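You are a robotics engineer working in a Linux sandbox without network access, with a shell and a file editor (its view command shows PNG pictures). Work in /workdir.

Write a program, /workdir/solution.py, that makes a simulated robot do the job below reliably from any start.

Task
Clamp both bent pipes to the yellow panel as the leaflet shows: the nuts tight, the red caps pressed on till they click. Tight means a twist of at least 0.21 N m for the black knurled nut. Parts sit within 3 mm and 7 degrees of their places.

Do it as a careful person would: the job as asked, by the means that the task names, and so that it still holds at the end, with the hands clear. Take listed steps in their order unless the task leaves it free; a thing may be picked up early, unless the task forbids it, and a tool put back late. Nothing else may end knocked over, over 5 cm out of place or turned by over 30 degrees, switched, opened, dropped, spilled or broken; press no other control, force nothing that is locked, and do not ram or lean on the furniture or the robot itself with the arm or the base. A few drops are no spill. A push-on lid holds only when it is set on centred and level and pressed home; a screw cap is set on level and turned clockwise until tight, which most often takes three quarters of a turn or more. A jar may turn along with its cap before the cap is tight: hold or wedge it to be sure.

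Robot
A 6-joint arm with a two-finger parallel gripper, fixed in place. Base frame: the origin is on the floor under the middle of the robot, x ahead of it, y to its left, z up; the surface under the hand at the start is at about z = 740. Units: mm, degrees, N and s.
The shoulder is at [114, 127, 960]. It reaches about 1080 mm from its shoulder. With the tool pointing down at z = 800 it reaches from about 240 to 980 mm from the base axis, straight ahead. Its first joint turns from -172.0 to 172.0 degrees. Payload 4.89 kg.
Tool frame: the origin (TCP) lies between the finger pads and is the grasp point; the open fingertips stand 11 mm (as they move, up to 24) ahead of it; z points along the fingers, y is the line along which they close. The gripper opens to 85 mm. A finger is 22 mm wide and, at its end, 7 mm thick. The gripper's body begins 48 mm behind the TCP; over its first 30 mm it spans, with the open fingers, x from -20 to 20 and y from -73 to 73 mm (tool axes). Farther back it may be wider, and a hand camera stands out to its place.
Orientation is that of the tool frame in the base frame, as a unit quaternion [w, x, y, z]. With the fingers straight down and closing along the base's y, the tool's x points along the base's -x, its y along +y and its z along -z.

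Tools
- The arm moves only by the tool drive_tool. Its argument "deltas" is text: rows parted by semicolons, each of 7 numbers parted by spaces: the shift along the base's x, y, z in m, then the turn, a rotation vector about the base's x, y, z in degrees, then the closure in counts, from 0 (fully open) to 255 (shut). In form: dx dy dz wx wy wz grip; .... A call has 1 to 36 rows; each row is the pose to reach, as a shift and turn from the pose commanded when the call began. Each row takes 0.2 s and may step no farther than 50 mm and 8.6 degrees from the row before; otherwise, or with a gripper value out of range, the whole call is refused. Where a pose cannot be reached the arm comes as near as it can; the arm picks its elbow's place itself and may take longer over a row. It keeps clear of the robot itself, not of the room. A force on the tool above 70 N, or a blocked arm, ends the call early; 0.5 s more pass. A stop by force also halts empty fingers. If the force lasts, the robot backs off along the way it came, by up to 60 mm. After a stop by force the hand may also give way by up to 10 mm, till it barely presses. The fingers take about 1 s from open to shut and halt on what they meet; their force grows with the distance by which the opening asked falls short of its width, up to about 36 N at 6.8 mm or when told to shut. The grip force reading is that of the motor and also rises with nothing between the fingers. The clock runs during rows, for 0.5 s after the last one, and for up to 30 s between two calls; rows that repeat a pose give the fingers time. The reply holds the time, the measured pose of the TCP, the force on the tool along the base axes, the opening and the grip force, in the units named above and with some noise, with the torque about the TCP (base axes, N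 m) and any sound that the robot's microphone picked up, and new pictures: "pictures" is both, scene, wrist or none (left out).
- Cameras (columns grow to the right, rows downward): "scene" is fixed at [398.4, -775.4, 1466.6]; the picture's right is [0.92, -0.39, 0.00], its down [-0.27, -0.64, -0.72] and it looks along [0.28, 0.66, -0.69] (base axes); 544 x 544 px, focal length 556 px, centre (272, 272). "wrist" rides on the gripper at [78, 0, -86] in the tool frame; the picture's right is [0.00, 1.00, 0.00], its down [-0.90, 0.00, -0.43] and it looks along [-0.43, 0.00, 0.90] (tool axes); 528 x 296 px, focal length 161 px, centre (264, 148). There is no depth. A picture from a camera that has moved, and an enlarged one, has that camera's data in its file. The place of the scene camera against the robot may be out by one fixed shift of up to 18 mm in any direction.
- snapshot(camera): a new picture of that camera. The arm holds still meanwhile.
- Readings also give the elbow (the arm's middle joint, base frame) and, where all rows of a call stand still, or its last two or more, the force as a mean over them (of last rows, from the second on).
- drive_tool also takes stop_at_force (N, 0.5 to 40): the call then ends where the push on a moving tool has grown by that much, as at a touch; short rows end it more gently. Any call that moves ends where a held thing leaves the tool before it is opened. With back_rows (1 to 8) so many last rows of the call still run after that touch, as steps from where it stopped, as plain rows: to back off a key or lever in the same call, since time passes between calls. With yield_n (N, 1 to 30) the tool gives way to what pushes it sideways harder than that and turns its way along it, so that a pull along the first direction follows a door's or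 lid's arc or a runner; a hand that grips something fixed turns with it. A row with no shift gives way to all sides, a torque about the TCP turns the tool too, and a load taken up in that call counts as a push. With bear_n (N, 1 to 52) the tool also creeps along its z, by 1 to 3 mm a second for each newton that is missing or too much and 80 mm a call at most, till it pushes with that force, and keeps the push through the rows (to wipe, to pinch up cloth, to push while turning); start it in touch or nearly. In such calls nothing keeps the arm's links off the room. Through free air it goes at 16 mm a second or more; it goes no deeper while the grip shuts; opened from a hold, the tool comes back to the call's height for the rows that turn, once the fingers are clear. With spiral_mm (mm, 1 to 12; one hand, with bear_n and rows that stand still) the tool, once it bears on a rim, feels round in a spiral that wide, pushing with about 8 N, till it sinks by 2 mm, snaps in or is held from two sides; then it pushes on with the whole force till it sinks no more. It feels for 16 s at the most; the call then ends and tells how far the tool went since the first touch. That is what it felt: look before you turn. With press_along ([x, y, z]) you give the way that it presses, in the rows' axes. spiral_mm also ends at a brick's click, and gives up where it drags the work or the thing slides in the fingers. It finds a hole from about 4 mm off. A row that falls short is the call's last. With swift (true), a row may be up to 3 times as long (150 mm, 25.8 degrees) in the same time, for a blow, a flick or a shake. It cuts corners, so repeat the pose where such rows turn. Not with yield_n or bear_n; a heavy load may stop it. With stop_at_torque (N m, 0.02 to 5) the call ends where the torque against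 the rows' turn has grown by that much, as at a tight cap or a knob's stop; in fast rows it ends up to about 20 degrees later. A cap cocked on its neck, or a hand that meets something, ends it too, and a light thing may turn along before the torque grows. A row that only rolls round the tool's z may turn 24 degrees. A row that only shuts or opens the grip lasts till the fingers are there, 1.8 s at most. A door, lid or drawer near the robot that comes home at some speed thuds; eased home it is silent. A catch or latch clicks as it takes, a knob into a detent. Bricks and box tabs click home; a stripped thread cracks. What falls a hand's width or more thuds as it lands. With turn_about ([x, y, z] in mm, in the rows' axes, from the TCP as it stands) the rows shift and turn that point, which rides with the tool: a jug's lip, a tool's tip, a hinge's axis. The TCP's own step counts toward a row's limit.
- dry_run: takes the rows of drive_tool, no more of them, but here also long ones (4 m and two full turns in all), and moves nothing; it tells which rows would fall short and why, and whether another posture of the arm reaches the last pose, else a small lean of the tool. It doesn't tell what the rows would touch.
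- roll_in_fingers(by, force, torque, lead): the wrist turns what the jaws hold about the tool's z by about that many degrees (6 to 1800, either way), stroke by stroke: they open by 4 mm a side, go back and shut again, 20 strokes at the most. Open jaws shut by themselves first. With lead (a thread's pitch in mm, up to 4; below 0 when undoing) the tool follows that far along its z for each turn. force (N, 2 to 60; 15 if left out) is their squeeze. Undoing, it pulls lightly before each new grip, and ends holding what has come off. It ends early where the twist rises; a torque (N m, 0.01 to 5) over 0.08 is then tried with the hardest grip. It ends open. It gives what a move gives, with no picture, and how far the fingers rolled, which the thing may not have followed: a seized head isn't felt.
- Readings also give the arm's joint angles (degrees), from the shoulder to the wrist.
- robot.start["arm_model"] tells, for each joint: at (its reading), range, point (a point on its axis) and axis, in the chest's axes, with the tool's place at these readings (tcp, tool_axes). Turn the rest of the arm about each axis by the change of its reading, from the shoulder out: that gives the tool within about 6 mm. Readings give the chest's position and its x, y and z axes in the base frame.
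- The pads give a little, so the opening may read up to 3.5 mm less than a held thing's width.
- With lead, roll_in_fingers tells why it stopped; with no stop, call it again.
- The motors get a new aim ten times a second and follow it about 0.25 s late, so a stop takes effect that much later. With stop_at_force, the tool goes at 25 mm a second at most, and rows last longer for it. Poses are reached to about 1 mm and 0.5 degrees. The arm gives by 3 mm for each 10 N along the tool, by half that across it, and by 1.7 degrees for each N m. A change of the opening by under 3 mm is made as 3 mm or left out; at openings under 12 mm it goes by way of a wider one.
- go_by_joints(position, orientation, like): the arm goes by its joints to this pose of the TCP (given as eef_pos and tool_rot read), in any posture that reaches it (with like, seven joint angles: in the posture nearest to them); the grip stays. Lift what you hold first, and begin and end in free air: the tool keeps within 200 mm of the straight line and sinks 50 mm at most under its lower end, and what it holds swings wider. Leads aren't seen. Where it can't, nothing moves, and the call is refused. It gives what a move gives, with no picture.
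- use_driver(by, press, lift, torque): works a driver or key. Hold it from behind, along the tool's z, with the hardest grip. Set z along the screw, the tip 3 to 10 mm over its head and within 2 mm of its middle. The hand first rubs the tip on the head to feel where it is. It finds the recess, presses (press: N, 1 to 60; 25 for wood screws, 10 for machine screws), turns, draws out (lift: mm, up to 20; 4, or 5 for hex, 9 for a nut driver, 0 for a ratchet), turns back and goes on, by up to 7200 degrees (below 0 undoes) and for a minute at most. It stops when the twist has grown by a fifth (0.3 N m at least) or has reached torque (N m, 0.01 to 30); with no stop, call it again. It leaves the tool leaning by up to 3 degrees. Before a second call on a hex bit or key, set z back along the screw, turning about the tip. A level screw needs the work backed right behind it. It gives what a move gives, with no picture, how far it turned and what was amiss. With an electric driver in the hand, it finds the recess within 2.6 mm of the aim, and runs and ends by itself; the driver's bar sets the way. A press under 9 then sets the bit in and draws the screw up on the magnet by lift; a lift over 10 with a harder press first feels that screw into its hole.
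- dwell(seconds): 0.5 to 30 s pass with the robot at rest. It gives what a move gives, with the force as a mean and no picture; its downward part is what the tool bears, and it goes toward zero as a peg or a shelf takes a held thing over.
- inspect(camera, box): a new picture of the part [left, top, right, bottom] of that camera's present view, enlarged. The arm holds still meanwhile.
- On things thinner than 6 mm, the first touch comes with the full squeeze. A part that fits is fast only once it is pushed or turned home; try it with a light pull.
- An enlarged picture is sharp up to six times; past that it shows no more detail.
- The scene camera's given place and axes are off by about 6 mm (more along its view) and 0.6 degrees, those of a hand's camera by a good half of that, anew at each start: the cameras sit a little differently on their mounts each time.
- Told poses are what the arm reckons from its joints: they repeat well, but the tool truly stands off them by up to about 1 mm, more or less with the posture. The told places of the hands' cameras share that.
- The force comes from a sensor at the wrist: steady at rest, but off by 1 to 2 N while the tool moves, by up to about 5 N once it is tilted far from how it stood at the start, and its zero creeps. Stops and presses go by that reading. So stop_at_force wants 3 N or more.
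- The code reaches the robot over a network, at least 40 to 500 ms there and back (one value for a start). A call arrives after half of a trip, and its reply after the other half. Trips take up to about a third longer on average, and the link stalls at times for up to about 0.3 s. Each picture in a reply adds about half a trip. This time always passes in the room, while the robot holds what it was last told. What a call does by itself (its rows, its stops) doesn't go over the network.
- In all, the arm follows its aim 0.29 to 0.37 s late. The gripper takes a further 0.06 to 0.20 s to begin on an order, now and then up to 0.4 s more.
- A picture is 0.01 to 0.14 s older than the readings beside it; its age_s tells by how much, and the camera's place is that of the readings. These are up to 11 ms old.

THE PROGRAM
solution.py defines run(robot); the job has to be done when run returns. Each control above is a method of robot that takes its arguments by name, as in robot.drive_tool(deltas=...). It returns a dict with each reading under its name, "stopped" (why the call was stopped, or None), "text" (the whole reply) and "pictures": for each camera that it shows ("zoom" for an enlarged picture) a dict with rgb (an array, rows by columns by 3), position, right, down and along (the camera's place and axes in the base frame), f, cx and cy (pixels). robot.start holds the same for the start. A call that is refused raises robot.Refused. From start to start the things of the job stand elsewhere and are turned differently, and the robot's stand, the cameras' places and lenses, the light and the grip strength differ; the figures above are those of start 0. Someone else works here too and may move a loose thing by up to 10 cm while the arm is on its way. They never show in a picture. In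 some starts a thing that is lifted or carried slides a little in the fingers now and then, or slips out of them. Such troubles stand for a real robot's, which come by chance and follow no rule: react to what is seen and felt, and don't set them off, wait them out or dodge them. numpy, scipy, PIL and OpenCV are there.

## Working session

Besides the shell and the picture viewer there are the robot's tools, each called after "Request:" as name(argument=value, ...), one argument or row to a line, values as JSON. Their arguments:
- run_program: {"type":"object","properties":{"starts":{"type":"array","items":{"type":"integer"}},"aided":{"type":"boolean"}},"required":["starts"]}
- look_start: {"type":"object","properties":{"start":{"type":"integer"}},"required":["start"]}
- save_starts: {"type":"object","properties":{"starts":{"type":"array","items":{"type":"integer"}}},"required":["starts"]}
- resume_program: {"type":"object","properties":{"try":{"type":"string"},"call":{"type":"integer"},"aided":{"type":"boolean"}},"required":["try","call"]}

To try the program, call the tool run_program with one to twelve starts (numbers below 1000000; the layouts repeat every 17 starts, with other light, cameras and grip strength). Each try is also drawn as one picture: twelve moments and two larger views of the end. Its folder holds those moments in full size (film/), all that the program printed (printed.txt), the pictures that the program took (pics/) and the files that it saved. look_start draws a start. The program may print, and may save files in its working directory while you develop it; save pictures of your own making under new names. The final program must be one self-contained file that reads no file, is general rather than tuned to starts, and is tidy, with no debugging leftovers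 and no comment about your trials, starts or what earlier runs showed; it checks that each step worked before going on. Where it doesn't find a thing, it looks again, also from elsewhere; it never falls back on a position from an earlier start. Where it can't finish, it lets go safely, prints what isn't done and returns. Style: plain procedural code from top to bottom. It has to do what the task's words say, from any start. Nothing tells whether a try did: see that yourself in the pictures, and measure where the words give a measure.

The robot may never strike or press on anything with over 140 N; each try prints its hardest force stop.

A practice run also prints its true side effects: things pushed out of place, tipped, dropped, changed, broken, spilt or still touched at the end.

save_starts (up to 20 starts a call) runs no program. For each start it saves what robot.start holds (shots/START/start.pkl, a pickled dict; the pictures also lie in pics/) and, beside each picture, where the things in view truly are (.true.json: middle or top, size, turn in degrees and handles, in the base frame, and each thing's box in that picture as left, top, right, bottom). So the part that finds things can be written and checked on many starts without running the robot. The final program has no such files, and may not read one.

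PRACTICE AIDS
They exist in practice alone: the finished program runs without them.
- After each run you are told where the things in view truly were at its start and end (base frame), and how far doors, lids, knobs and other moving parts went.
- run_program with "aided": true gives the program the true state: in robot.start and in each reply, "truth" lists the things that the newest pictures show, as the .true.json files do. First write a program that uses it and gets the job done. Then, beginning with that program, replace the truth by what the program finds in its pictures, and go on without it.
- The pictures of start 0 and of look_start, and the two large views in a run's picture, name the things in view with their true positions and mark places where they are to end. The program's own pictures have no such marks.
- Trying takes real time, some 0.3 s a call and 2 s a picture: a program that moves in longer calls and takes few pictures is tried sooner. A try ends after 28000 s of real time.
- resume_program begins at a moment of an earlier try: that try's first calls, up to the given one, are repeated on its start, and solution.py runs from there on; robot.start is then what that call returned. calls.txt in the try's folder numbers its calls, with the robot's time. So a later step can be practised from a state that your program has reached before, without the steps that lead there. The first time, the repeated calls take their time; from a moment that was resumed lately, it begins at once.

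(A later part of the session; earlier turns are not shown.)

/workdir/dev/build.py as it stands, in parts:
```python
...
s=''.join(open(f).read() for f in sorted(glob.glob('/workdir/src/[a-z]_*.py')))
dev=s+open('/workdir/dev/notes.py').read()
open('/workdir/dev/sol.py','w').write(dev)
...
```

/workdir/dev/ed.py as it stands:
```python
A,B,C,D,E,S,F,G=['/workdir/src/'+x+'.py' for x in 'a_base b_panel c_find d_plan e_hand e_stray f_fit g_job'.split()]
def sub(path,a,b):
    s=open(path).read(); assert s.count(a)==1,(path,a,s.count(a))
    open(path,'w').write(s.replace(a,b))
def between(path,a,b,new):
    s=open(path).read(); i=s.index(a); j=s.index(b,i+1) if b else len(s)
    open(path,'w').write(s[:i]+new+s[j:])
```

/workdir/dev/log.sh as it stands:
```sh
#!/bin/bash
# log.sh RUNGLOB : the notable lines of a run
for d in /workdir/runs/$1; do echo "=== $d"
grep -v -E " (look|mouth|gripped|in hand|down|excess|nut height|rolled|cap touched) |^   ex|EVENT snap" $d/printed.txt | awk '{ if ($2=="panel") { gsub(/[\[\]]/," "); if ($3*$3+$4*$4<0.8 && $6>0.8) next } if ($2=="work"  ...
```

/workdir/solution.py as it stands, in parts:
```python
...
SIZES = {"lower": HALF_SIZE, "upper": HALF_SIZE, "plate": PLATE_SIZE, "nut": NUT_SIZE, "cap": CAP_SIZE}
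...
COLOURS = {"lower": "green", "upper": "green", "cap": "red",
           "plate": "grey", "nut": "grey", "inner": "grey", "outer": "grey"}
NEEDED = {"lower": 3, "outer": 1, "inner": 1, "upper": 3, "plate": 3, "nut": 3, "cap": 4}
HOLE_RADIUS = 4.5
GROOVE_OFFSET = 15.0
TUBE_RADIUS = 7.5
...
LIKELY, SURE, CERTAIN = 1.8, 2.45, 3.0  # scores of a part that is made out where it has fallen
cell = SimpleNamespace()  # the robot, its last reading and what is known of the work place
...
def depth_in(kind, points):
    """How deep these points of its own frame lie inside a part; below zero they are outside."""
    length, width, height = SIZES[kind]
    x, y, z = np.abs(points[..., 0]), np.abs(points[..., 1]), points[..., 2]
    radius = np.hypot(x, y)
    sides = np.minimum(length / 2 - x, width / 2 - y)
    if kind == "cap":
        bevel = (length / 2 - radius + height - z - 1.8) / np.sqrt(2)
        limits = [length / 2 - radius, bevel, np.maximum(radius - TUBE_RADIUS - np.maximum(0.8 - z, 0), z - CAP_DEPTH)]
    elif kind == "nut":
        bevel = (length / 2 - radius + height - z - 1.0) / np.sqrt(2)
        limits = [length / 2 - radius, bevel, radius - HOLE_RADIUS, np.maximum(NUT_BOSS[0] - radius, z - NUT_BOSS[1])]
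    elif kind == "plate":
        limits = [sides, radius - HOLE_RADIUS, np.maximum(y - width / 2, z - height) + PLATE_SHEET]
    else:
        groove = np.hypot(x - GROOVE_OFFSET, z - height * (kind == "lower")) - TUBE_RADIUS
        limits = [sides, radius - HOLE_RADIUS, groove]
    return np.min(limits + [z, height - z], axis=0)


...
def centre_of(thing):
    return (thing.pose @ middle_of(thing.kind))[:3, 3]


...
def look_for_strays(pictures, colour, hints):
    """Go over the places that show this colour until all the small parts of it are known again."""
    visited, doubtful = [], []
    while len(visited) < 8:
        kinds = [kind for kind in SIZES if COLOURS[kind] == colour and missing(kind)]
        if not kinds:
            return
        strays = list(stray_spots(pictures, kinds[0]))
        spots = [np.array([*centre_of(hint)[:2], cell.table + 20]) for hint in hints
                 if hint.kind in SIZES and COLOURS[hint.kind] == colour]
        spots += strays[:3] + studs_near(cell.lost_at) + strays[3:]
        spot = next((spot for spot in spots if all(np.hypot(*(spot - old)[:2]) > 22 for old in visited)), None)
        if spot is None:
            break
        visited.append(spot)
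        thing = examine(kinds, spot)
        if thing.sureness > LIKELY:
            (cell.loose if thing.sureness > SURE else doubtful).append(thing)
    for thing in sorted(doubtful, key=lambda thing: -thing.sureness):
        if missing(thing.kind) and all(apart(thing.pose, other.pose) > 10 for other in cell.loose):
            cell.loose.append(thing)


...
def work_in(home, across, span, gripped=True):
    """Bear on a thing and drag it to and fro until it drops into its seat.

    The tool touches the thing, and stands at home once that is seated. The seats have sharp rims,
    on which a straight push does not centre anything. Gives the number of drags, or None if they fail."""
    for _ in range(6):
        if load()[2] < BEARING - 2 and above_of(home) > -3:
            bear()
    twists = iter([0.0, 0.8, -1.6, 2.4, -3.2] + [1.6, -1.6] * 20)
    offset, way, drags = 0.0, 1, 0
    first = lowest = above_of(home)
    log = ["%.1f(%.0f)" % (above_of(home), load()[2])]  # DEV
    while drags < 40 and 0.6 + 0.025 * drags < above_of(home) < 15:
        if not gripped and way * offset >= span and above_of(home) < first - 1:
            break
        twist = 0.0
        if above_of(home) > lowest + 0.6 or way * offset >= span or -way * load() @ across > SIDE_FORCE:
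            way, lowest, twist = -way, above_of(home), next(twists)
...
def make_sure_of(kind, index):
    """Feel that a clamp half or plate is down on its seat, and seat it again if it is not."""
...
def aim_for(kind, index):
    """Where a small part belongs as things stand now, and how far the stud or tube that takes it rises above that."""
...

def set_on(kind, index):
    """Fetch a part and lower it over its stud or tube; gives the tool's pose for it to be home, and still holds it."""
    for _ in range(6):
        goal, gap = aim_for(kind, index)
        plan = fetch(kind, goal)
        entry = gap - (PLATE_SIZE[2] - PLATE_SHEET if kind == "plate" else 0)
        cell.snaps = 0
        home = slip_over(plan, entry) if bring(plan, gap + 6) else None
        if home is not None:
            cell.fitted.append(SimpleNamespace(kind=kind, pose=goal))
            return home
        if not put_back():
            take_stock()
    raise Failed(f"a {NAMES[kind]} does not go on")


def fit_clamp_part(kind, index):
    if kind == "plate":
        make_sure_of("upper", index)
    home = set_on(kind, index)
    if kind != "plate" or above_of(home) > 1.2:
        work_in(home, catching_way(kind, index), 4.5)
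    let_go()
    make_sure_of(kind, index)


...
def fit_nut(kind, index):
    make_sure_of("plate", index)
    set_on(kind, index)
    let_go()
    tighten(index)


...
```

Request:
run_program(
  starts=[55],
)

```text
start 55: the program ran to its end; ended at 2404 s after 1280 calls; force stops 0; side effects: none; picture: runs/061_start55/film.png
truly, at the start (base frame, mm): 
truly, at the end (base frame, mm): green clamp shell middle [787.0, -85.0, 763.0], turned 0.0 degrees; green clamp shell middle [787.0, -84.0, 781.0], turned 0.0 degrees; steel cover plate middle [787.0, -85.0, 787.0], turned 0.0 degrees; green clamp shell middle [703.0, -164.0, 763.0], turned -90.0 degrees; green clamp shell middle [704.0, -4.0, 787.0], turned 101.0 degrees; steel cover plate middle [572.0, 152.0, 745.0], turned 39.0 degrees; green clamp shell middle [704.0, -4.0, 763.0], turned -90.0 degrees; green clamp shell middle [704.0, -164.0, 784.0], turned -86.0 degrees; steel cover plate middle [553.0, 63.0, 745.0], turned -180.0 degrees; large bent pipe middle [711.0, -84.0, 797.0], turned -90.0 degrees; small bent pipe middle [709.0, -84.0, 797.0], turned -90.0 degrees; black knurled nut middle [621.0, -551.0, 748.0], turned 142.0 degrees; black knurled nut middle [611.0, -265.0, 748.0], turned -174.0 degrees; black knurled nut middle [501.0, -403.0, 748.0], turned 124.0 degrees; red pipe cap middle [633.0, -487.0, 749.0], turned -138.0 degrees; red pipe cap middle [557.0, -337.0, 749.0], turned 98.0 degrees
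 [-0.28 -1.74] 0.12 0.94 
2213.3 look plate 0.90 0.97 [-0.   -0.21] [n102]
2222.5 gripped plate 56.00 lean 0.00 56.10 33.10 [-1.2, -0.5, 3.3] [573.05 152.35 761.73] 
2228.9 in hand plate 0.87 [-0.09  0.38  0.02] [-0.01  0.36 -0.05] 56.10 [n103]
2232.7 down plate [-0.3   0.32 13.88] entry 15.90 [0.4, -0.9, -0.8] 
2238.5 spiral [ 0.2  -0.68 13.88] [0.4, -0.1, -1.2] stopped in row 2: it sank and bears again, or is held from two sides; the commanded pose is now the measured one 
2239.6 PUT BACK True 
2249.7 set down -0.22 [0.1, -0.3, -0.4] 56.10 
2258.1 panel [ 0.69 -0.35] -0.10 0.93 
2262.2 look plate 0.91 1.00 [ 0.7  -0.39] [n104]
2271.2 gripped plate 56.00 lean 0.00 56.10 33.90 [-0.3, -0.1, -1.3] [572.26 152.22 761.73] 
2277.6 in hand plate 0.94 [-0.25  0.14  0.03] [ 0.12 -0.06 -0.12] 56.10 [n105]
2281.6 down plate [-0.4   0.03 13.87] entry 15.90 [0.1, -0.6, -0.1] 
2287.6 spiral [-0.1  -2.17 13.77] [2.2, -3.1, -1.5] stopped in row 2: it sank and bears again, or is held from two sides; the commanded pose is now the measured one 
2288.7 PUT BACK True 
2298.9 set down -0.13 [-0.5, 0.0, -0.3] 56.10 
2307.3 panel [ 0.49 -2.57] -0.02 0.94 
2311.4 look plate 0.90 0.99 [ 0.16 -0.1 ] [n106]
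2320.4 gripped plate 56.00 lean 0.00 56.10 32.90 [0.2, -0.3, -0.7] [572.08 152.2  761.73] 
2326.8 in hand plate 0.87 [0.53 0.2  0.01] [ 0.11  0.45 -0.14] 56.10 [n107]
2330.7 down plate [-0.13 -0.05 14.18] entry 15.90 [0.0, -0.6, -0.2] 
2336.7 spiral [-0.03 -2.05 14.18] [2.5, -2.2, -0.7] stopped in row 2: it sank and bears again, or is held from two sides; the commanded pose is now the measured one 
2337.9 PUT BACK True 
2348.0 set down 0.08 [0.5, -0.3, -0.9] 56.10 
2355.7 panel [ 0.83 -2.41] -0.12 0.94 
2359.9 look plate 0.90 0.97 [-0.21  0.16] [n108]
2368.9 gripped plate 56.00 lean 0.00 56.10 33.40 [0.3, -0.1, -1.0] [572.34 152.21 761.73] 
2375.3 in hand plate 0.94 [-0.62 -0.18  0.02] [ 0.04 -0.08 -0.07] 56.10 [n109]
2379.3 down plate [ 0.09  0.17 14.38] entry 15.90 [-0.4, 0.0, 0.0] 
2385.2 spiral [ 1.89 -1.43 14.08] [4.1, -1.9, -1.5] stopped in row 2: it sank and bears again, or is held from two sides; the commanded pose is now the measured one 
2386.3 PUT BACK True 
2396.4 set down 0.18 [0.1, 0.1, -0.9] 56.10 
FAILED: ('a cover plate does not go on',) ['_run_module_as_main', '_run_code', '<module>', 'run', 'fit_clamp_part', 'set_on'] [571.6 152.3 885.2] [0.0, -0.7, -1.7]
Stopped: a cover plate does not go on.
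Not done: 2 x cover plate, 3 x nut, 4 x cap.
2399.9 PUT BACK False
```

```bash
cd /workdir; dev/log.sh '061_start55' 220 | head -120
```

```text
=== /workdir/runs/061_start55
  19.3 all sides 0.99 
  48.3 found ['cap', 'cap', 'cap', 'cap', 'inner', 'lower', 'lower', 'lower', 'nut', 'nut', 'nut', 'outer', 'plate', 'plate', 'plate', 'upper', 'upper', 'upper'] [717.97 -77.84 752.16] -0.06 
== STEP 21 lower 2 t=48.3
== STEP 20 lower 0 t=110.4
== STEP 19 lower 1 t=163.7
== STEP 18 outer 0 t=213.8
 266.3 pipe lies outer [-0.32 -0.22  6.53 -0.11  3.    6.43] 5.58 2.07 
 295.6 pipe lies outer [ 0.13 -0.71  0.9  -0.71  0.52  0.03] 0.51 0.23 
== STEP 17 inner 0 t=343.8
 385.1 DROPPED inner [ -4.16  14.99 178.24] 
 386.6 PUT BACK False 
 406.0 spot pipe [(0.69, array([ 834.15, -115.03]), 8), (0.75, array([ 825.17, -106.01]), 16), (0.77, array([ 819.16, -112.  ]), 12)] 
 419.0 free pipe inner 0.83 [ 817.27 -113.35  789.71] [-0.27 -0.07  0.96] [n019]
 442.4 pipe mouths inner 0.81 [ 814.2  -112.62  787.42] [-0.28 -0.05  0.96] [n020]
 442.4 STOCK [] [] 
 470.3 DROPPED inner [-118.52   40.97  177.74] 
 471.8 PUT BACK False 
 493.7 spot pipe [(0.68, array([690.24,  -9.75]), 88), (0.69, array([741.18, -75.79]), 4), (0.65, array([732.18, -75.78]), 4)] 
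 507.0 free pipe inner 0.72 [728.08 -76.58 785.37] [-0.24 -0.02  0.97] [n022]
 530.2 pipe mouths inner 0.83 [728.97 -75.94 785.76] [-0.25 -0.01  0.97] [n023]
 530.2 STOCK [] [] 
 557.8 EVENT thud None [635.1  14.9 930.2] 40.00 
 557.8 DROPPED inner [-83.2   92.4  178.04] 
 559.4 PUT BACK False 
 581.5 spot pipe [(0.67, array([750.23, -51.62]), -28), (0.73, array([747.23, -48.62]), -24), (0.82, array([744.24, -45.61]), -20)] 
 595.0 free pipe inner 0.78 [744.86 -47.31 778.85] [-0.09 -0.26  0.96] [n025]
 621.8 pipe mouths inner 0.84 [744.88 -47.53 776.66] [-0.08 -0.25  0.97] [n026]
 621.8 STOCK [] [] 
 666.7 pipe lies inner [-5.38 -0.22 -1.24 -0.16 -3.37  3.83] 2.05 1.83 
 694.2 pipe lies inner [-0.37  0.57  0.76  0.58  0.19  1.67] 1.14 0.50 
== STEP 16 outer 0 t=742.9
 772.9 work in True -4.80 5.7(6) 5.7 6.0 6.1 6.1 6.3 R(-5,6) 6.3 6.3 5.6 5.4 4.4 4.0 3.0 1.9 0.0 end 0.0 
 798.9 work in True 8.40 5.0(6) 5.0 4.8 4.2 3.3 2.5 1.3 -0.1 end -0.1 
== STEP 15 upper 2 t=836.8
 867.6 spiral [-0.02 -0.13  0.48] [-0.1, 0.2, 1.5] it sank and bears again, or is held from two sides 
== STEP 14 upper 0 t=893.3
 922.5 EVENT thud None [589.9  50.  885.3] 80.70 
 922.5 DROPPED upper [-128.18  127.33  133.14] 
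 924.4 PUT BACK False 
 959.0 examined lower 4.04 [-199.16   91.14  -12.11] [-0. -0.  1.] [n037]
 959.0 STOCK [] ['upper'] 
 959.0 RIGHT upper [ 0.  0. -1.] 24.21 56.00 35.30 54.70 [-0.5  -0.87 -0.  ] [562.55 160.2  755.16] 
1038.8 examined lower 3.65 [-163.92  222.43    3.08] [0.5  0.86 0.01] [n038]
1038.8 STOCK [] ['upper'] 
1038.8 RIGHT upper [-0.5  -0.86  0.  ] 25.63 56.00 35.45 54.55 [0. 0. 1.] [558.22 152.71 740.16] 
1115.2 examined lower 3.68 [-160.47  230.41    4.82] [ 0.   -0.01 -1.  ] [n039]
1115.2 STOCK [] [] 
1156.6 work in True -1.20 1.8(6) 2.0 2.3 2.4 R(-7,7) 2.4 2.4 2.4 0.5 end 0.4 
== STEP 13 upper 1 t=1173.7
== STEP 12 plate 2 t=1225.3
1269.3 DROPPED plate [  16.58 -108.18  132.44] 
1271.1 PUT BACK False 
1312.6 examined plate 3.82 [  45.38 -155.      4.61] [ 0.01  0.32 -0.95] [n045]
1312.6 STOCK [] ['plate'] 
1312.6 RIGHT plate [ 0.01  0.32 -0.95] 31.50 36.00 33.02 62.05 [-1.  0. -0.] [578.75 152.33 768.16] 
1403.6 examined plate 2.23 [-140.79  231.22   16.3 ] [-1.   -0.02  0.01] [n046]
1403.6 examined plate 2.25 [-140.79  231.24   16.3 ] [-1.   -0.02  0.01] [n047]
1403.6 examined plate 2.22 [-140.79  231.21   16.31] [-1.   -0.02  0.01] [n048]
1426.6 examined plate 2.25 [-140.64  231.09   16.35] [-1.   -0.01  0.  ] [n049]
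1426.6 examined plate 2.26 [-140.61  231.11   16.31] [-1.   -0.01  0.  ] [n050]
1426.6 examined plate 2.22 [-140.65  231.09   16.37] [-1.   -0.01  0.  ] [n051]
1450.0 examined plate 0.67 [-253.46  214.99    9.31] [ 0.94  0.   -0.34] [n052]
1450.0 examined plate 0.69 [-252.49  211.73   12.06] [ 0.94 -0.   -0.34] [n053]
1450.0 examined plate 0.69 [-253.82  244.13    8.28] [ 0.94 -0.01 -0.35] [n054]
1473.9 examined plate 1.21 [-98.     0.81  18.88] [ 1.   -0.   -0.01] [n055]
1473.9 examined plate 1.21 [-98.     0.05  18.78] [ 1.   -0.   -0.01] [n056]
1473.9 examined plate 1.09 [-84.37  -9.15  19.71] [-0.99  0.01 -0.15] [n057]
1497.9 examined plate 0.47 [-53.75 185.45  90.57] [-0.   -0.93  0.36] [n058]
1497.9 examined plate 0.59 [-54.4  185.18  89.91] [-0.   -0.93  0.36] [n059]
1497.9 examined plate 0.34 [-59.16 169.27 100.83] [-0.48  0.79 -0.38] [n060]
1522.3 examined plate 0.07 [-35.23 382.77   7.93] [-0.48  0.87 -0.06] [n061]
1522.3 examined plate 0.09 [-47.82 388.78  16.08] [ 0.59 -0.81  0.  ] [n062]
1522.3 examined plate 0.11 [-41.02 377.78   8.31] [-0.47  0.88 -0.05] [n063]
1545.1 examined plate 0.31 [-71.67 310.7  110.99] [ 0.86 -0.47 -0.19] [n064]
1545.1 examined plate 0.21 [-80.15 305.46  99.42] [ 0.82 -0.54 -0.18] [n065]
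1545.1 examined plate 0.18 [-79.72 308.56  90.98] [-0.81  0.56  0.18] [n066]
1576.2 examined plate 0.31 [ 34.13 217.72  58.1 ] [-0.   -0.71  0.7 ] [n067]
1576.2 examined plate 0.40 [ 39.03 218.16  80.53] [ 0.   -0.7   0.72] [n068]
1576.2 examined plate 0.14 [ 72.97 202.15  17.28] [-0.79  0.43  0.44] [n069]
1576.2 STOCK [] ['plate'] 
1576.2 RIGHT plate [-1.   -0.01  0.  ] 27.13 36.00 34.85 55.15 [0. 0. 1.] [573.45 152.33 740.16] 
1662.5 examined plate 3.99 [-145.1   230.18  -12.15] [0.01 0.   1.  ] [n070]
1662.5 STOCK [] [] 
1710.4 spiral [-5.53  1.76  0.33] [1.2, 1.7, 5.4] None 
1719.4 panel  -5.26  1.78  0.52 0.93 
== STEP 11 plate 0 t=1729.7
1771.0 DROPPED plate [-14.73  96.18 132.74] 
1772.9 PUT BACK False 
1807.0 examined plate 3.59 [-52.12  25.73  11.24] [-0.01  0.04 -1.  ] [n074]
1807.0 STOCK [] ['plate'] 
1807.0 RIGHT plate [-0.01  0.04 -1.  ] 39.20 36.00 36.85 53.31 [ 0.5   0.87 -0.  ] [713.9  164.68 768.16] 
1891.7 examined plate 2.05 [  2.71 240.5   16.05] [ 0.47  0.88 -0.  ] [n075]
1891.7 examined plate 2.10 [  2.71 240.52  16.  ] [ 0.47  0.88 -0.  ] [n076]
1891.7 examined plate 2.05 [  2.72 240.49  16.04] [ 0.47  0.88 -0.  ] [n077]
1920.2 examined plate 2.28 [  2.15 240.6   16.1 ] [0.46 0.89 0.  ] [n078]
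1920.2 examined plate 2.24 [  2.23 240.56  15.97] [0.46 0.89 0.  ] [n079]
1920.2 examined plate 2.25 [  2.23 240.55  16.09] [0.46 0.89 0.  ] [n080]
1950.3 examined plate 0.48 [ 36.11 227.73  16.23] [-0.72 -0.69 -0.  ] [n081]
1950.3 examined plate 0.48 [ 21.72 237.9   17.5 ] [0.26 0.96 0.1 ] [n082]
1950.3 examined plate 0.40 [ 23.7  221.03  79.22] [0.73 0.68 0.  ] [n083]
1975.7 examined plate 0.41 [-113.28  226.07    8.99] [-0.68  0.72 -0.13] [n084]
1975.7 examined plate 0.62 [-110.8   232.25   21.3 ] [-0.63  0.77 -0.13] [n085]
1975.7 examined plate 0.72 [-113.89  229.56   20.26] [-0.63  0.77 -0.13] [n086]
1999.8 examined plate 1.20 [-98.27   1.01  19.39] [ 1.    0.01 -0.02] [n087]
1999.8 examined plate 1.25 [-84.89   1.02  19.33] [-0.99 -0.01 -0.15] [n088]
1999.8 examined plate 1.17 [-95.34   8.53  18.21] [0.99 0.01 0.15] [n089]
2024.9 examined plate 0.14 [-41.61 386.82  16.54] [ 0.62 -0.79 -0.01] [n090]
2024.9 examined plate 0.22 [-36.68 396.1    5.17] [ 0.66 -0.72  0.2 ] [n091]
2024.9 examined plate 0.17 [-30.07 389.93   7.14] [ 0.53 -0.85 -0.01] [n092]
2048.5 examined plate 0.81 [-200.67  230.32   74.65] [-0.94 -0.    0.34] [n093]
2048.5 examined plate 0.79 [-222.11  202.11   15.51] [-0.94  0.    0.34] [n094]
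2048.5 examined plate 0.68 [-231.39  241.14    7.73] [-1.   -0.01  0.08] [n095]
2072.4 examined plate 1.20 [-93.42 -25.38  27.78] [-0.98 -0.01  0.18] [n096]
2072.4 examined plate 1.25 [-83.76 -13.66  22.41] [-0.98 -0.01  0.19] [n097]
2072.4 examined plate 1.39 [-92.64 -22.56  28.22] [-0.97 -0.01  0.23] [n098]
2072.4 STOCK [] ['plate'] 
2072.4 RIGHT plate [ 0.46  0.89 -0.  ] 25.29 36.00 59.67 30.33 [0. 0. 1.] [552.38  62.97 740.16] 
2154.3 examined plate 3.92 [-159.63  139.63  -12.3 ] [0. 0. 1.] [n099]
2154.3 STOCK [] [] 
```

View /workdir/runs/061_start55/film.png

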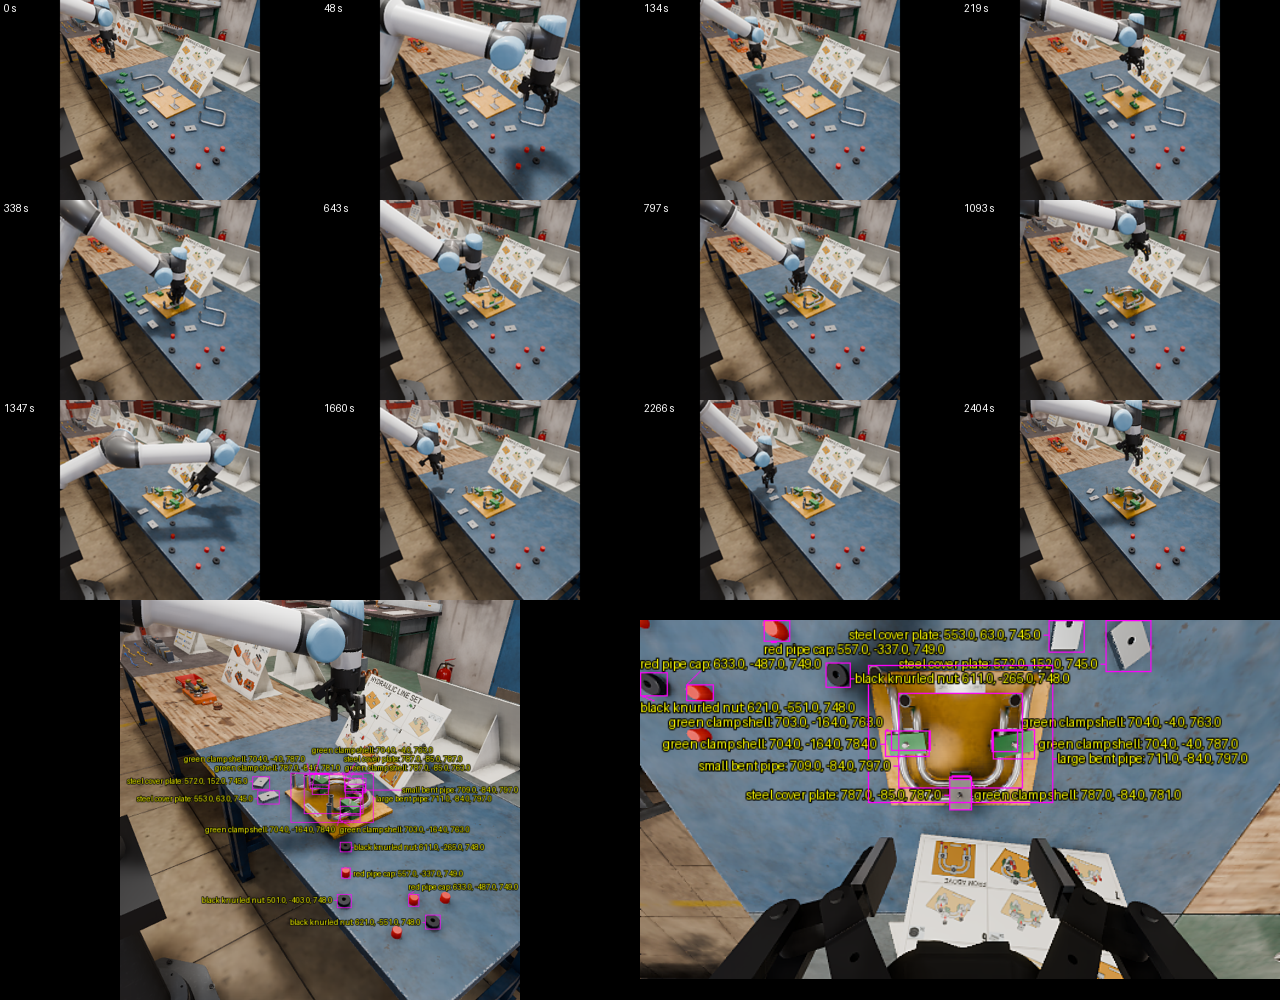

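```bash
cd /workdir && cat > /tmp/e9.py <<'EOF'
import sys; sys.path.insert(0,'/workdir/dev')
from ed import *
sub(G,'''    for _ in range(6):
        goal, gap = aim_for(kind, index)
''','''    for _ in range(6):
        if kind in BENEATH:
            make_sure_of(BENEATH[kind], index)
        goal, gap = aim_for(kind, index)
''')
sub(G,'''    if kind == "plate":
        make_sure_of("upper", index)
    home = set_on''','''    home = set_on''')
sub(G,'''    make_sure_of("plate", index)
    set_on(kind, index)''','''    set_on(kind, index)''')
sub(A,'''HOLE_RADIUS = 4.5
''','''BENEATH = {"plate": "upper", "nut": "plate"}  # what has to be down on its seat before a part goes on
HOLE_RADIUS = 4.5
''')
sub(S,'''    visited, doubtful = [], []
    while''','''    visited, doubtful = [], []
    hints = [hint for hint in hints if hint.kind in SIZES and COLOURS[hint.kind] == colour]
    while''')
sub(S,'''        spots = [np.array([*centre_of(hint)[:2], cell.table + 20]) for hint in hints
                 if hint.kind in SIZES and COLOURS[hint.kind] == colour]
''','''        spots = [np.array([*centre_of(hint)[:2], cell.table + 20]) for hint in hints]
''')
sub(S,'''            (cell.loose if thing.sureness > SURE else doubtful).append(thing)
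''','''            expected = any(hint.kind == thing.kind and np.linalg.norm(centre_of(hint) - centre_of(thing)) < 5
                           for hint in hints)
            (cell.loose if expected or thing.sureness > SURE else doubtful).append(thing)
''')
EOF
python3 /tmp/e9.py && python3 dev/build.py && printf 'def run(robot):\n    print("time check")\n' > solution.py
```

```text
(no output)
```

Request:
resume_program(
  try="061_start55",
  call=1,
)

```text
start 55: the program ran to its end; ended at 3 s after 0 calls; force stops 0; side effects: none; picture: runs/062_start55/film.png
truly, at the start (base frame, mm): 
truly, at the end (base frame, mm): 
time check
```

```bash
cd /workdir && python3 dev/build.py final; awk '$1+0>1660 && $1+0<1735' runs/061_start55/printed.txt | cut -c1-220; grep -h "excess\|cap touched" runs/061_start55/printed.txt | cut -c1-80 | tr '\n' ';'
```

```text
1662.5 examined plate 3.99 [-145.1   230.18  -12.15] [0.01 0.   1.  ] [n070]
1662.5 STOCK [] [] 
1669.8 panel [0.22 0.09] -0.02 0.96 
1673.6 look plate 0.93 0.93 [ 0.08 -0.48] [n071]
1682.4 gripped plate 36.00 lean 0.00 36.10 33.70 [0.1, -1.1, 0.0] [532.87 -87.5  764.92] 
1689.0 in hand plate 0.93 [ 0.09  0.74 -0.02] [ 0.02 -1.24 -0.09] 36.10 [n072]
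1692.2 down plate [-0.03  0.56 15.43] entry 15.90 [0.1, -0.5, -1.2] 
1710.4 spiral [-5.53  1.76  0.33] [1.2, 1.7, 5.4] None 
1719.4 panel [-5.26  1.78] 0.52 0.93 
1729.7 excess plate 2 0.31 
 110.4 excess lower 2 -0.59 ; 163.7 excess lower 0 -0.49 ; 213.8 excess lower 1 -0.59 ; 893.3 excess upper 2 0.11 ;1173.7 excess upper 0 0.01 ;1225.3 excess upper 1 0.21 ;1240.8 excess upper 2 0.21 ;1729.7 excess plate 2 0.31 ;1745.2 excess upper 0 -0.09 ;
```

Request:
run_program(
  starts=[56,57],
)

```text
start 56: the program ran to its end; ended at 2296 s after 1070 calls; force stops 0; side effects: none; picture: runs/063_start56/film.png
truly, at the start (base frame, mm): 
truly, at the end (base frame, mm): green clamp shell middle [752.0, -95.0, 763.0], turned 90.0 degrees; green clamp shell middle [835.0, -175.0, 781.0], turned 0.0 degrees; steel cover plate middle [751.0, -95.0, 786.0], turned 89.0 degrees; green clamp shell middle [753.0, -255.0, 763.0], turned 90.0 degrees; green clamp shell middle [753.0, -255.0, 782.0], turned 89.0 degrees; steel cover plate middle [753.0, -256.0, 787.0], turned -91.0 degrees; green clamp shell middle [835.0, -175.0, 763.0], turned -180.0 degrees; green clamp shell middle [751.0, -95.0, 781.0], turned 90.0 degrees; steel cover plate middle [835.0, -175.0, 786.0], turned 0.0 degrees; large bent pipe middle [758.0, -175.0, 797.0], turned -90.0 degrees; small bent pipe middle [757.0, -175.0, 797.0], turned -90.0 degrees; black knurled nut middle [751.0, -96.0, 799.0], turned -166.0 degrees; black knurled nut middle [835.0, -175.0, 799.0], turned -72.0 degrees; black knurled nut middle [753.0, -256.0, 801.0], turned -66.0 degrees; red pipe cap middle [667.0, -270.0, 829.0], turned 40.0 degrees; red pipe cap middle [694.0, -240.0,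 829.0], turned 147.0 degrees
Both pipes are clamped, the nuts are tight and the caps have clicked.

start 57: the program ran to its end; ended at 2446 s after 1088 calls; force stops 0; side effects: none; picture: runs/063_start57/film.png
truly, at the start (base frame, mm): 
truly, at the end (base frame, mm): green clamp shell middle [836.0, -73.0, 763.0], turned -177.0 degrees; green clamp shell middle [749.0, 3.0, 781.0], turned 93.0 degrees; steel cover plate middle [749.0, 3.0, 786.0], turned 94.0 degrees; green clamp shell middle [758.0, -157.0, 763.0], turned 93.0 degrees; green clamp shell middle [836.0, -72.0, 781.0], turned 3.0 degrees; steel cover plate middle [758.0, -157.0, 786.0], turned 93.0 degrees; green clamp shell middle [749.0, 3.0, 763.0], turned -87.0 degrees; green clamp shell middle [758.0, -157.0, 781.0], turned -87.0 degrees; steel cover plate middle [836.0, -72.0, 786.0], turned -178.0 degrees; large bent pipe middle [760.0, -77.0, 797.0], turned -87.0 degrees; small bent pipe middle [759.0, -77.0, 797.0], turned -87.0 degrees; black knurled nut middle [749.0, 3.0, 799.0], turned 102.0 degrees; black knurled nut middle [758.0, -157.0, 799.0], turned 44.0 degrees; black knurled nut middle [836.0, -72.0, 799.0], turned 157.0 degrees; red pipe cap middle [664.0, 13.0, 829.0], turned 55.0 degrees; red pipe cap middle [699.0, -145.0, 829.0], turned -123.0 degrees
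Both pipes are clamped, the nuts are tight and the caps have clicked.
```

View /workdir/runs/063_start56/film.png

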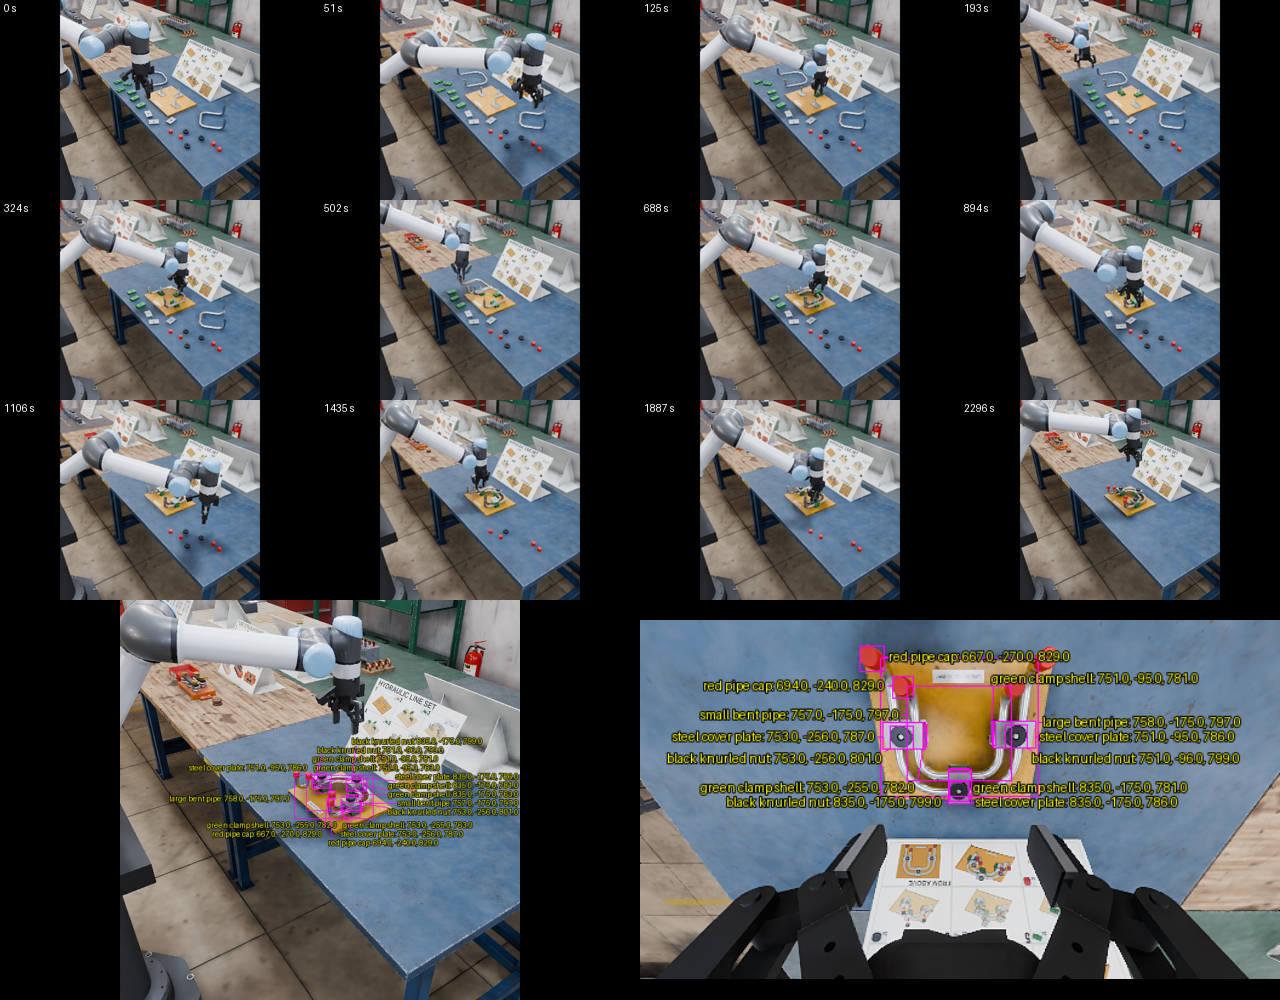

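```bash
cd /workdir && for d in runs/04[0-4]* runs/057*; do echo "== $d"; grep -h "excess\|nut height\|RESEAT" $d/printed.txt | awk '{if($2=="excess") printf "%s%s %s; ",substr($3,1,1),$4,$5; else if($2=="RESEAT") printf "RS %s; ",$5; else printf "N%s %s; ",$4,$5}'; echo; done | cut -c1-420; grep -h "twist\|rolled" runs/057_start43/printed.txt | cut -c1-230
```

```text
== runs/040_start35

== runs/041_start36
l1 -0.48; 
== runs/042_start39
l2 -0.67; l0 -0.37; l1 -0.67; 
== runs/042_start40
l2 -0.57; l0 -0.57; l1 -0.57; u2 -0.17; u0 -0.17; u1 -0.17; u2 -0.27; p2 0.33; u0 -0.17; p0 0.23; u1 -0.17; p1 0.23; p2 0.33; N2 7.60; N2 0.10; p0 0.33; N0 7.60; N0 -0.10; p1 0.33; N1 7.60; N1 -0.10; N2 0.10; N0 -0.10; 
== runs/043_start39
l2 -0.37; l0 -0.47; l1 -0.47; u2 0.03; u0 0.03; u1 -0.17; u2 -0.07; p2 0.53; u0 -0.27; p0 0.33; u1 -0.07; p1 0.23; p2 0.33; N2 7.70; N2 0.20; p0 0.33; N0 7.70; N0 0.00; p1 0.33; N1 7.60; N1 0.00; N2 -0.10; N0 0.10; 
== runs/043_start41
l2 -0.57; l0 -0.27; l1 -0.47; u2 -0.17; u0 -0.07; u1 -0.07; u2 -0.07; p2 0.13; u0 0.03; p0 0.43; u1 -0.17; p1 0.43; p2 0.53; N2 7.60; N2 0.10; p0 0.43; N0 7.50; N0 0.10; p1 0.13; N1 7.40; N1 0.00; N2 -0.10; N0 0.10; 
== runs/043_start42
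l2 -0.48; l0 -0.58; l1 -0.58; 
== runs/043_start43
l2 -0.47; l0 -0.47; l1 -0.57; u2 -0.17; u0 -0.17; u1 -0.17; u2 -0.07; p2 0.33; u0 -0.17; p0 0.23; u1 -0.27; p1 0.33; p2 0.43; N2 7.40; N2 0.00; p0 0.13; N0 7.40; N0 0.00; p1 0.23; N1 7.50; N1 0.10; N2 0.00; N0 0.10; 
== runs/044_start43

== runs/044_start44

== runs/044_start45

== runs/044_start46

== runs/044_start47

== runs/044_start48

== runs/044_start49

== runs/044_start50

== runs/057_start43
l2 -0.47; l0 -0.37; l1 -0.67; u2 -0.07; u0 -0.27; u1 -0.27; u2 0.13; p2 0.53; u0 -0.17; p0 0.43; u1 0.03; p1 0.23; p2 0.63; N2 7.10; N2 -0.50; p0 0.43; N0 7.20; N0 -0.40; p1 0.23; N1 7.00; N1 -0.40; N2 -0.40; N0 -0.50; 
1066.9 rolled 1070.00 None None [-0.57  0.09 -2.88] 
1141.4 rolled 1070.00 None None [ 0.03  0.09 -2.38] 
1163.5 rolled 18.00 the twist at the wrist rose to the torque asked for None [-0.47 -0.01  0.82] 
1202.2 twist 0.31 0.01 [0.   0.26 0.19 0.19 0.16 0.09 0.1  0.12 0.16 0.2  0.25 0.28 0.31] 32.50 
1334.9 rolled 970.00 None None [-0.53  0.47 -2.08] 
1404.0 rolled 970.00 None None [-0.23  0.37 -2.58] 
1435.7 rolled 198.00 the twist at the wrist rose to the torque asked for None [-0.43  0.07 -0.88] 
1467.6 twist 0.30 -0.03 [0.   0.13 0.19 0.27 0.27 0.3 ] 33.10 
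2247.9 rolled 990.00 None None [-0.39  0.14 -1.78] 
2318.1 rolled 990.00 None None [-0.09 -0.36 -3.08] 
2349.8 rolled 188.00 the twist at the wrist rose to the torque asked for None [-0.09 -0.16  0.22] 
2386.3 twist 0.31 -0.02 [0.   0.18 0.13 0.17 0.19 0.2  0.23 0.22 0.24 0.28 0.29 0.31] 32.70 
2428.6 twist 0.31 0.02 [0.   0.29 0.23 0.25 0.21 0.16 0.16 0.14 0.08 0.12 0.14 0.17 0.21 0.28 0.31] 33.20 
2461.6 twist 0.33 -0.02 [0.   0.15 0.1  0.21 0.27 0.26 0.27 0.28 0.33] 32.80 
```

```bash
cd /workdir && cp solution.py dev/final_063.py && python3 dev/build.py dev && cat dev/x_slip.py >> solution.py && echo "DROPS.update(rate=0.5,kinds=('nut','cap'),panel=0.9,left=7)" >> solution.py
```

```text
(no output)
```

Request:
run_program(
  starts=[56],
)

```text
start 56: the program ran to its end; ended at 3021 s after 1434 calls; force stops 0; side effects: none; picture: runs/064_start56/film.png
truly, at the start (base frame, mm): 
truly, at the end (base frame, mm): green clamp shell middle [754.0, -96.0, 763.0], turned 89.0 degrees; green clamp shell middle [836.0, -177.0, 781.0], turned -1.0 degrees; steel cover plate middle [753.0, -95.0, 786.0], turned 89.0 degrees; green clamp shell middle [752.0, -256.0, 763.0], turned 89.0 degrees; green clamp shell middle [751.0, -256.0, 781.0], turned 89.0 degrees; steel cover plate middle [751.0, -256.0, 786.0], turned -90.0 degrees; green clamp shell middle [836.0, -177.0, 763.0], turned 179.0 degrees; green clamp shell middle [754.0, -96.0, 781.0], turned 89.0 degrees; steel cover plate middle [835.0, -177.0, 786.0], turned -1.0 degrees; large bent pipe middle [760.0, -176.0, 797.0], turned -91.0 degrees; small bent pipe middle [759.0, -176.0, 797.0], turned -91.0 degrees; black knurled nut middle [754.0, -96.0, 799.0], turned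 91.0 degrees; black knurled nut middle [836.0, -177.0, 799.0], turned -90.0 degrees; black knurled nut middle [752.0, -256.0, 799.0], turned -133.0 degrees; red pipe cap middle [667.0, -269.0, 829.0], turned 144.0 degrees; red pipe cap middle [694.0, -240.0, 829.0], turned -148.0 degrees
.00 [0.64 0.27 0.31] [n065]
2701.8 look cap 0.83 0.95 [-0.03  0.22] [n066]
2710.7 gripped cap 20.70 lean 0.00 20.80 18.00 [0.4, 0.1, 0.1] [ 682.53 -413.58  769.35] 
2716.4 in hand cap 1.00 [ 0.14  0.43 -0.01] [-0.04  0.83  0.  ] 20.80 [n067]
2719.6 down cap [ 0.38  0.19 10.21] entry 12.60 [0.4, -0.3, -0.4] 
2729.2 spiral [-2.92  2.59 -0.09] [-4.3, 7.5, 2.0] stopped in row 2: it sank and bears again, or is held from two sides; the commanded pose is now the measured one 
2743.4 cap touched 1.24 0 
2749.3 EVENT snap None [ 697.8 -243.2  861.3] 0.00 
2749.3 cap pressed -0.16 1 [-2.9, 2.6, 13.5] 
== STEP 2 cap 2 t=2753.2
2757.4 panel [-2.07  1.84] -0.78 0.95 
2760.8 mouth 1.00 [ 1.16  0.3  -0.05] [n068]
2766.8 look cap 0.85 1.00 [-0.1   0.46] [n069]
2776.2 gripped cap 20.70 lean 8.00 20.80 15.70 [0.3, -0.2, 0.0] [ 722.46 -618.79  770.65] 
2784.2 in hand cap 0.88 [-0.93  0.09 -0.04] [-0.02  1.13  0.  ] 20.80 [n070]
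2788.0 down cap [ 0.35 -0.24  5.04] entry 12.60 [1.3, -0.3, -0.7] 
2799.1 cap touched 1.44 0 
2809.7 EVENT snap None [670.3 -79.6 861.1] 0.00 
2809.7 cap pressed -0.36 1 [-6.1, 2.4, 27.5] 
== STEP 1 cap 3 t=2813.6
2818.0 panel [0.16 0.02] -0.03 0.94 
2821.4 mouth 1.00 [ 0.28  0.4  -0.28] [n071]
2826.6 look cap 0.84 0.98 [0.16 0.3 ] [n072]
2835.4 gripped cap 20.70 lean 16.00 20.50 17.60 [-0.2, 0.0, -0.2] [ 717.58 -659.84  771.46] 
2844.3 EVENT thud None [ 688.1 -344.5  885.9] 45.40 
2844.3 DROPPED cap [ -74.85 -169.02  133.46] 
2845.9 PUT BACK False 
2880.2 examined cap 3.11 [ -64.61 -276.86   -0.59] [-0.19  0.98 -0.05] [n073]
   ex12
2880.2 STOCK [] ['cap'] 
2880.2 RIGHT cap [-0.19  0.98  0.  ] 46.44 20.70 26.37 63.63 [0. 0. 1.] [698.48  69.42 740.44] 
2898.6 gripped cap 20.70 lean 26.37 20.50 14.90 [-0.1, 0.6, -0.6] [ 692.68 -430.25  769.8 ] 
2918.4 set down -0.15 [1.7, 2.0, -0.7] 20.50 
2959.5 examined cap 3.70 [-70.01 244.54 -11.44] [-0.01 -0.01  1.  ] [n074]
   ex13
2959.5 STOCK [] [] 
2965.1 panel [0.12 0.25] -0.00 0.94 
2968.4 mouth 1.00 [ 0.38  0.25 -0.07] [n075]
2973.1 look cap 0.86 0.98 [-0.07  0.11] [n076]
2981.7 gripped cap 20.70 lean 0.00 20.50 17.80 [0.2, 0.5, 0.7] [698.48  68.8  769.35] 
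2988.5 in hand cap 0.94 [-0.18 -0.32 -0.  ] [0.   0.96 0.  ] 20.50 [n077]
2992.6 down cap [-0.28  0.07  1.51] entry 12.60 [0.8, 0.1, 0.6] 
3002.9 cap touched 1.24 0 
3012.4 EVENT snap None [ 667.6 -270.2  861.5] 0.00 
3012.4 cap pressed 0.04 1 [-1.4, 2.1, 23.7] 
Both pipes are clamped, the nuts are tight and the caps have clicked.
3016.3 PUT BACK False
```

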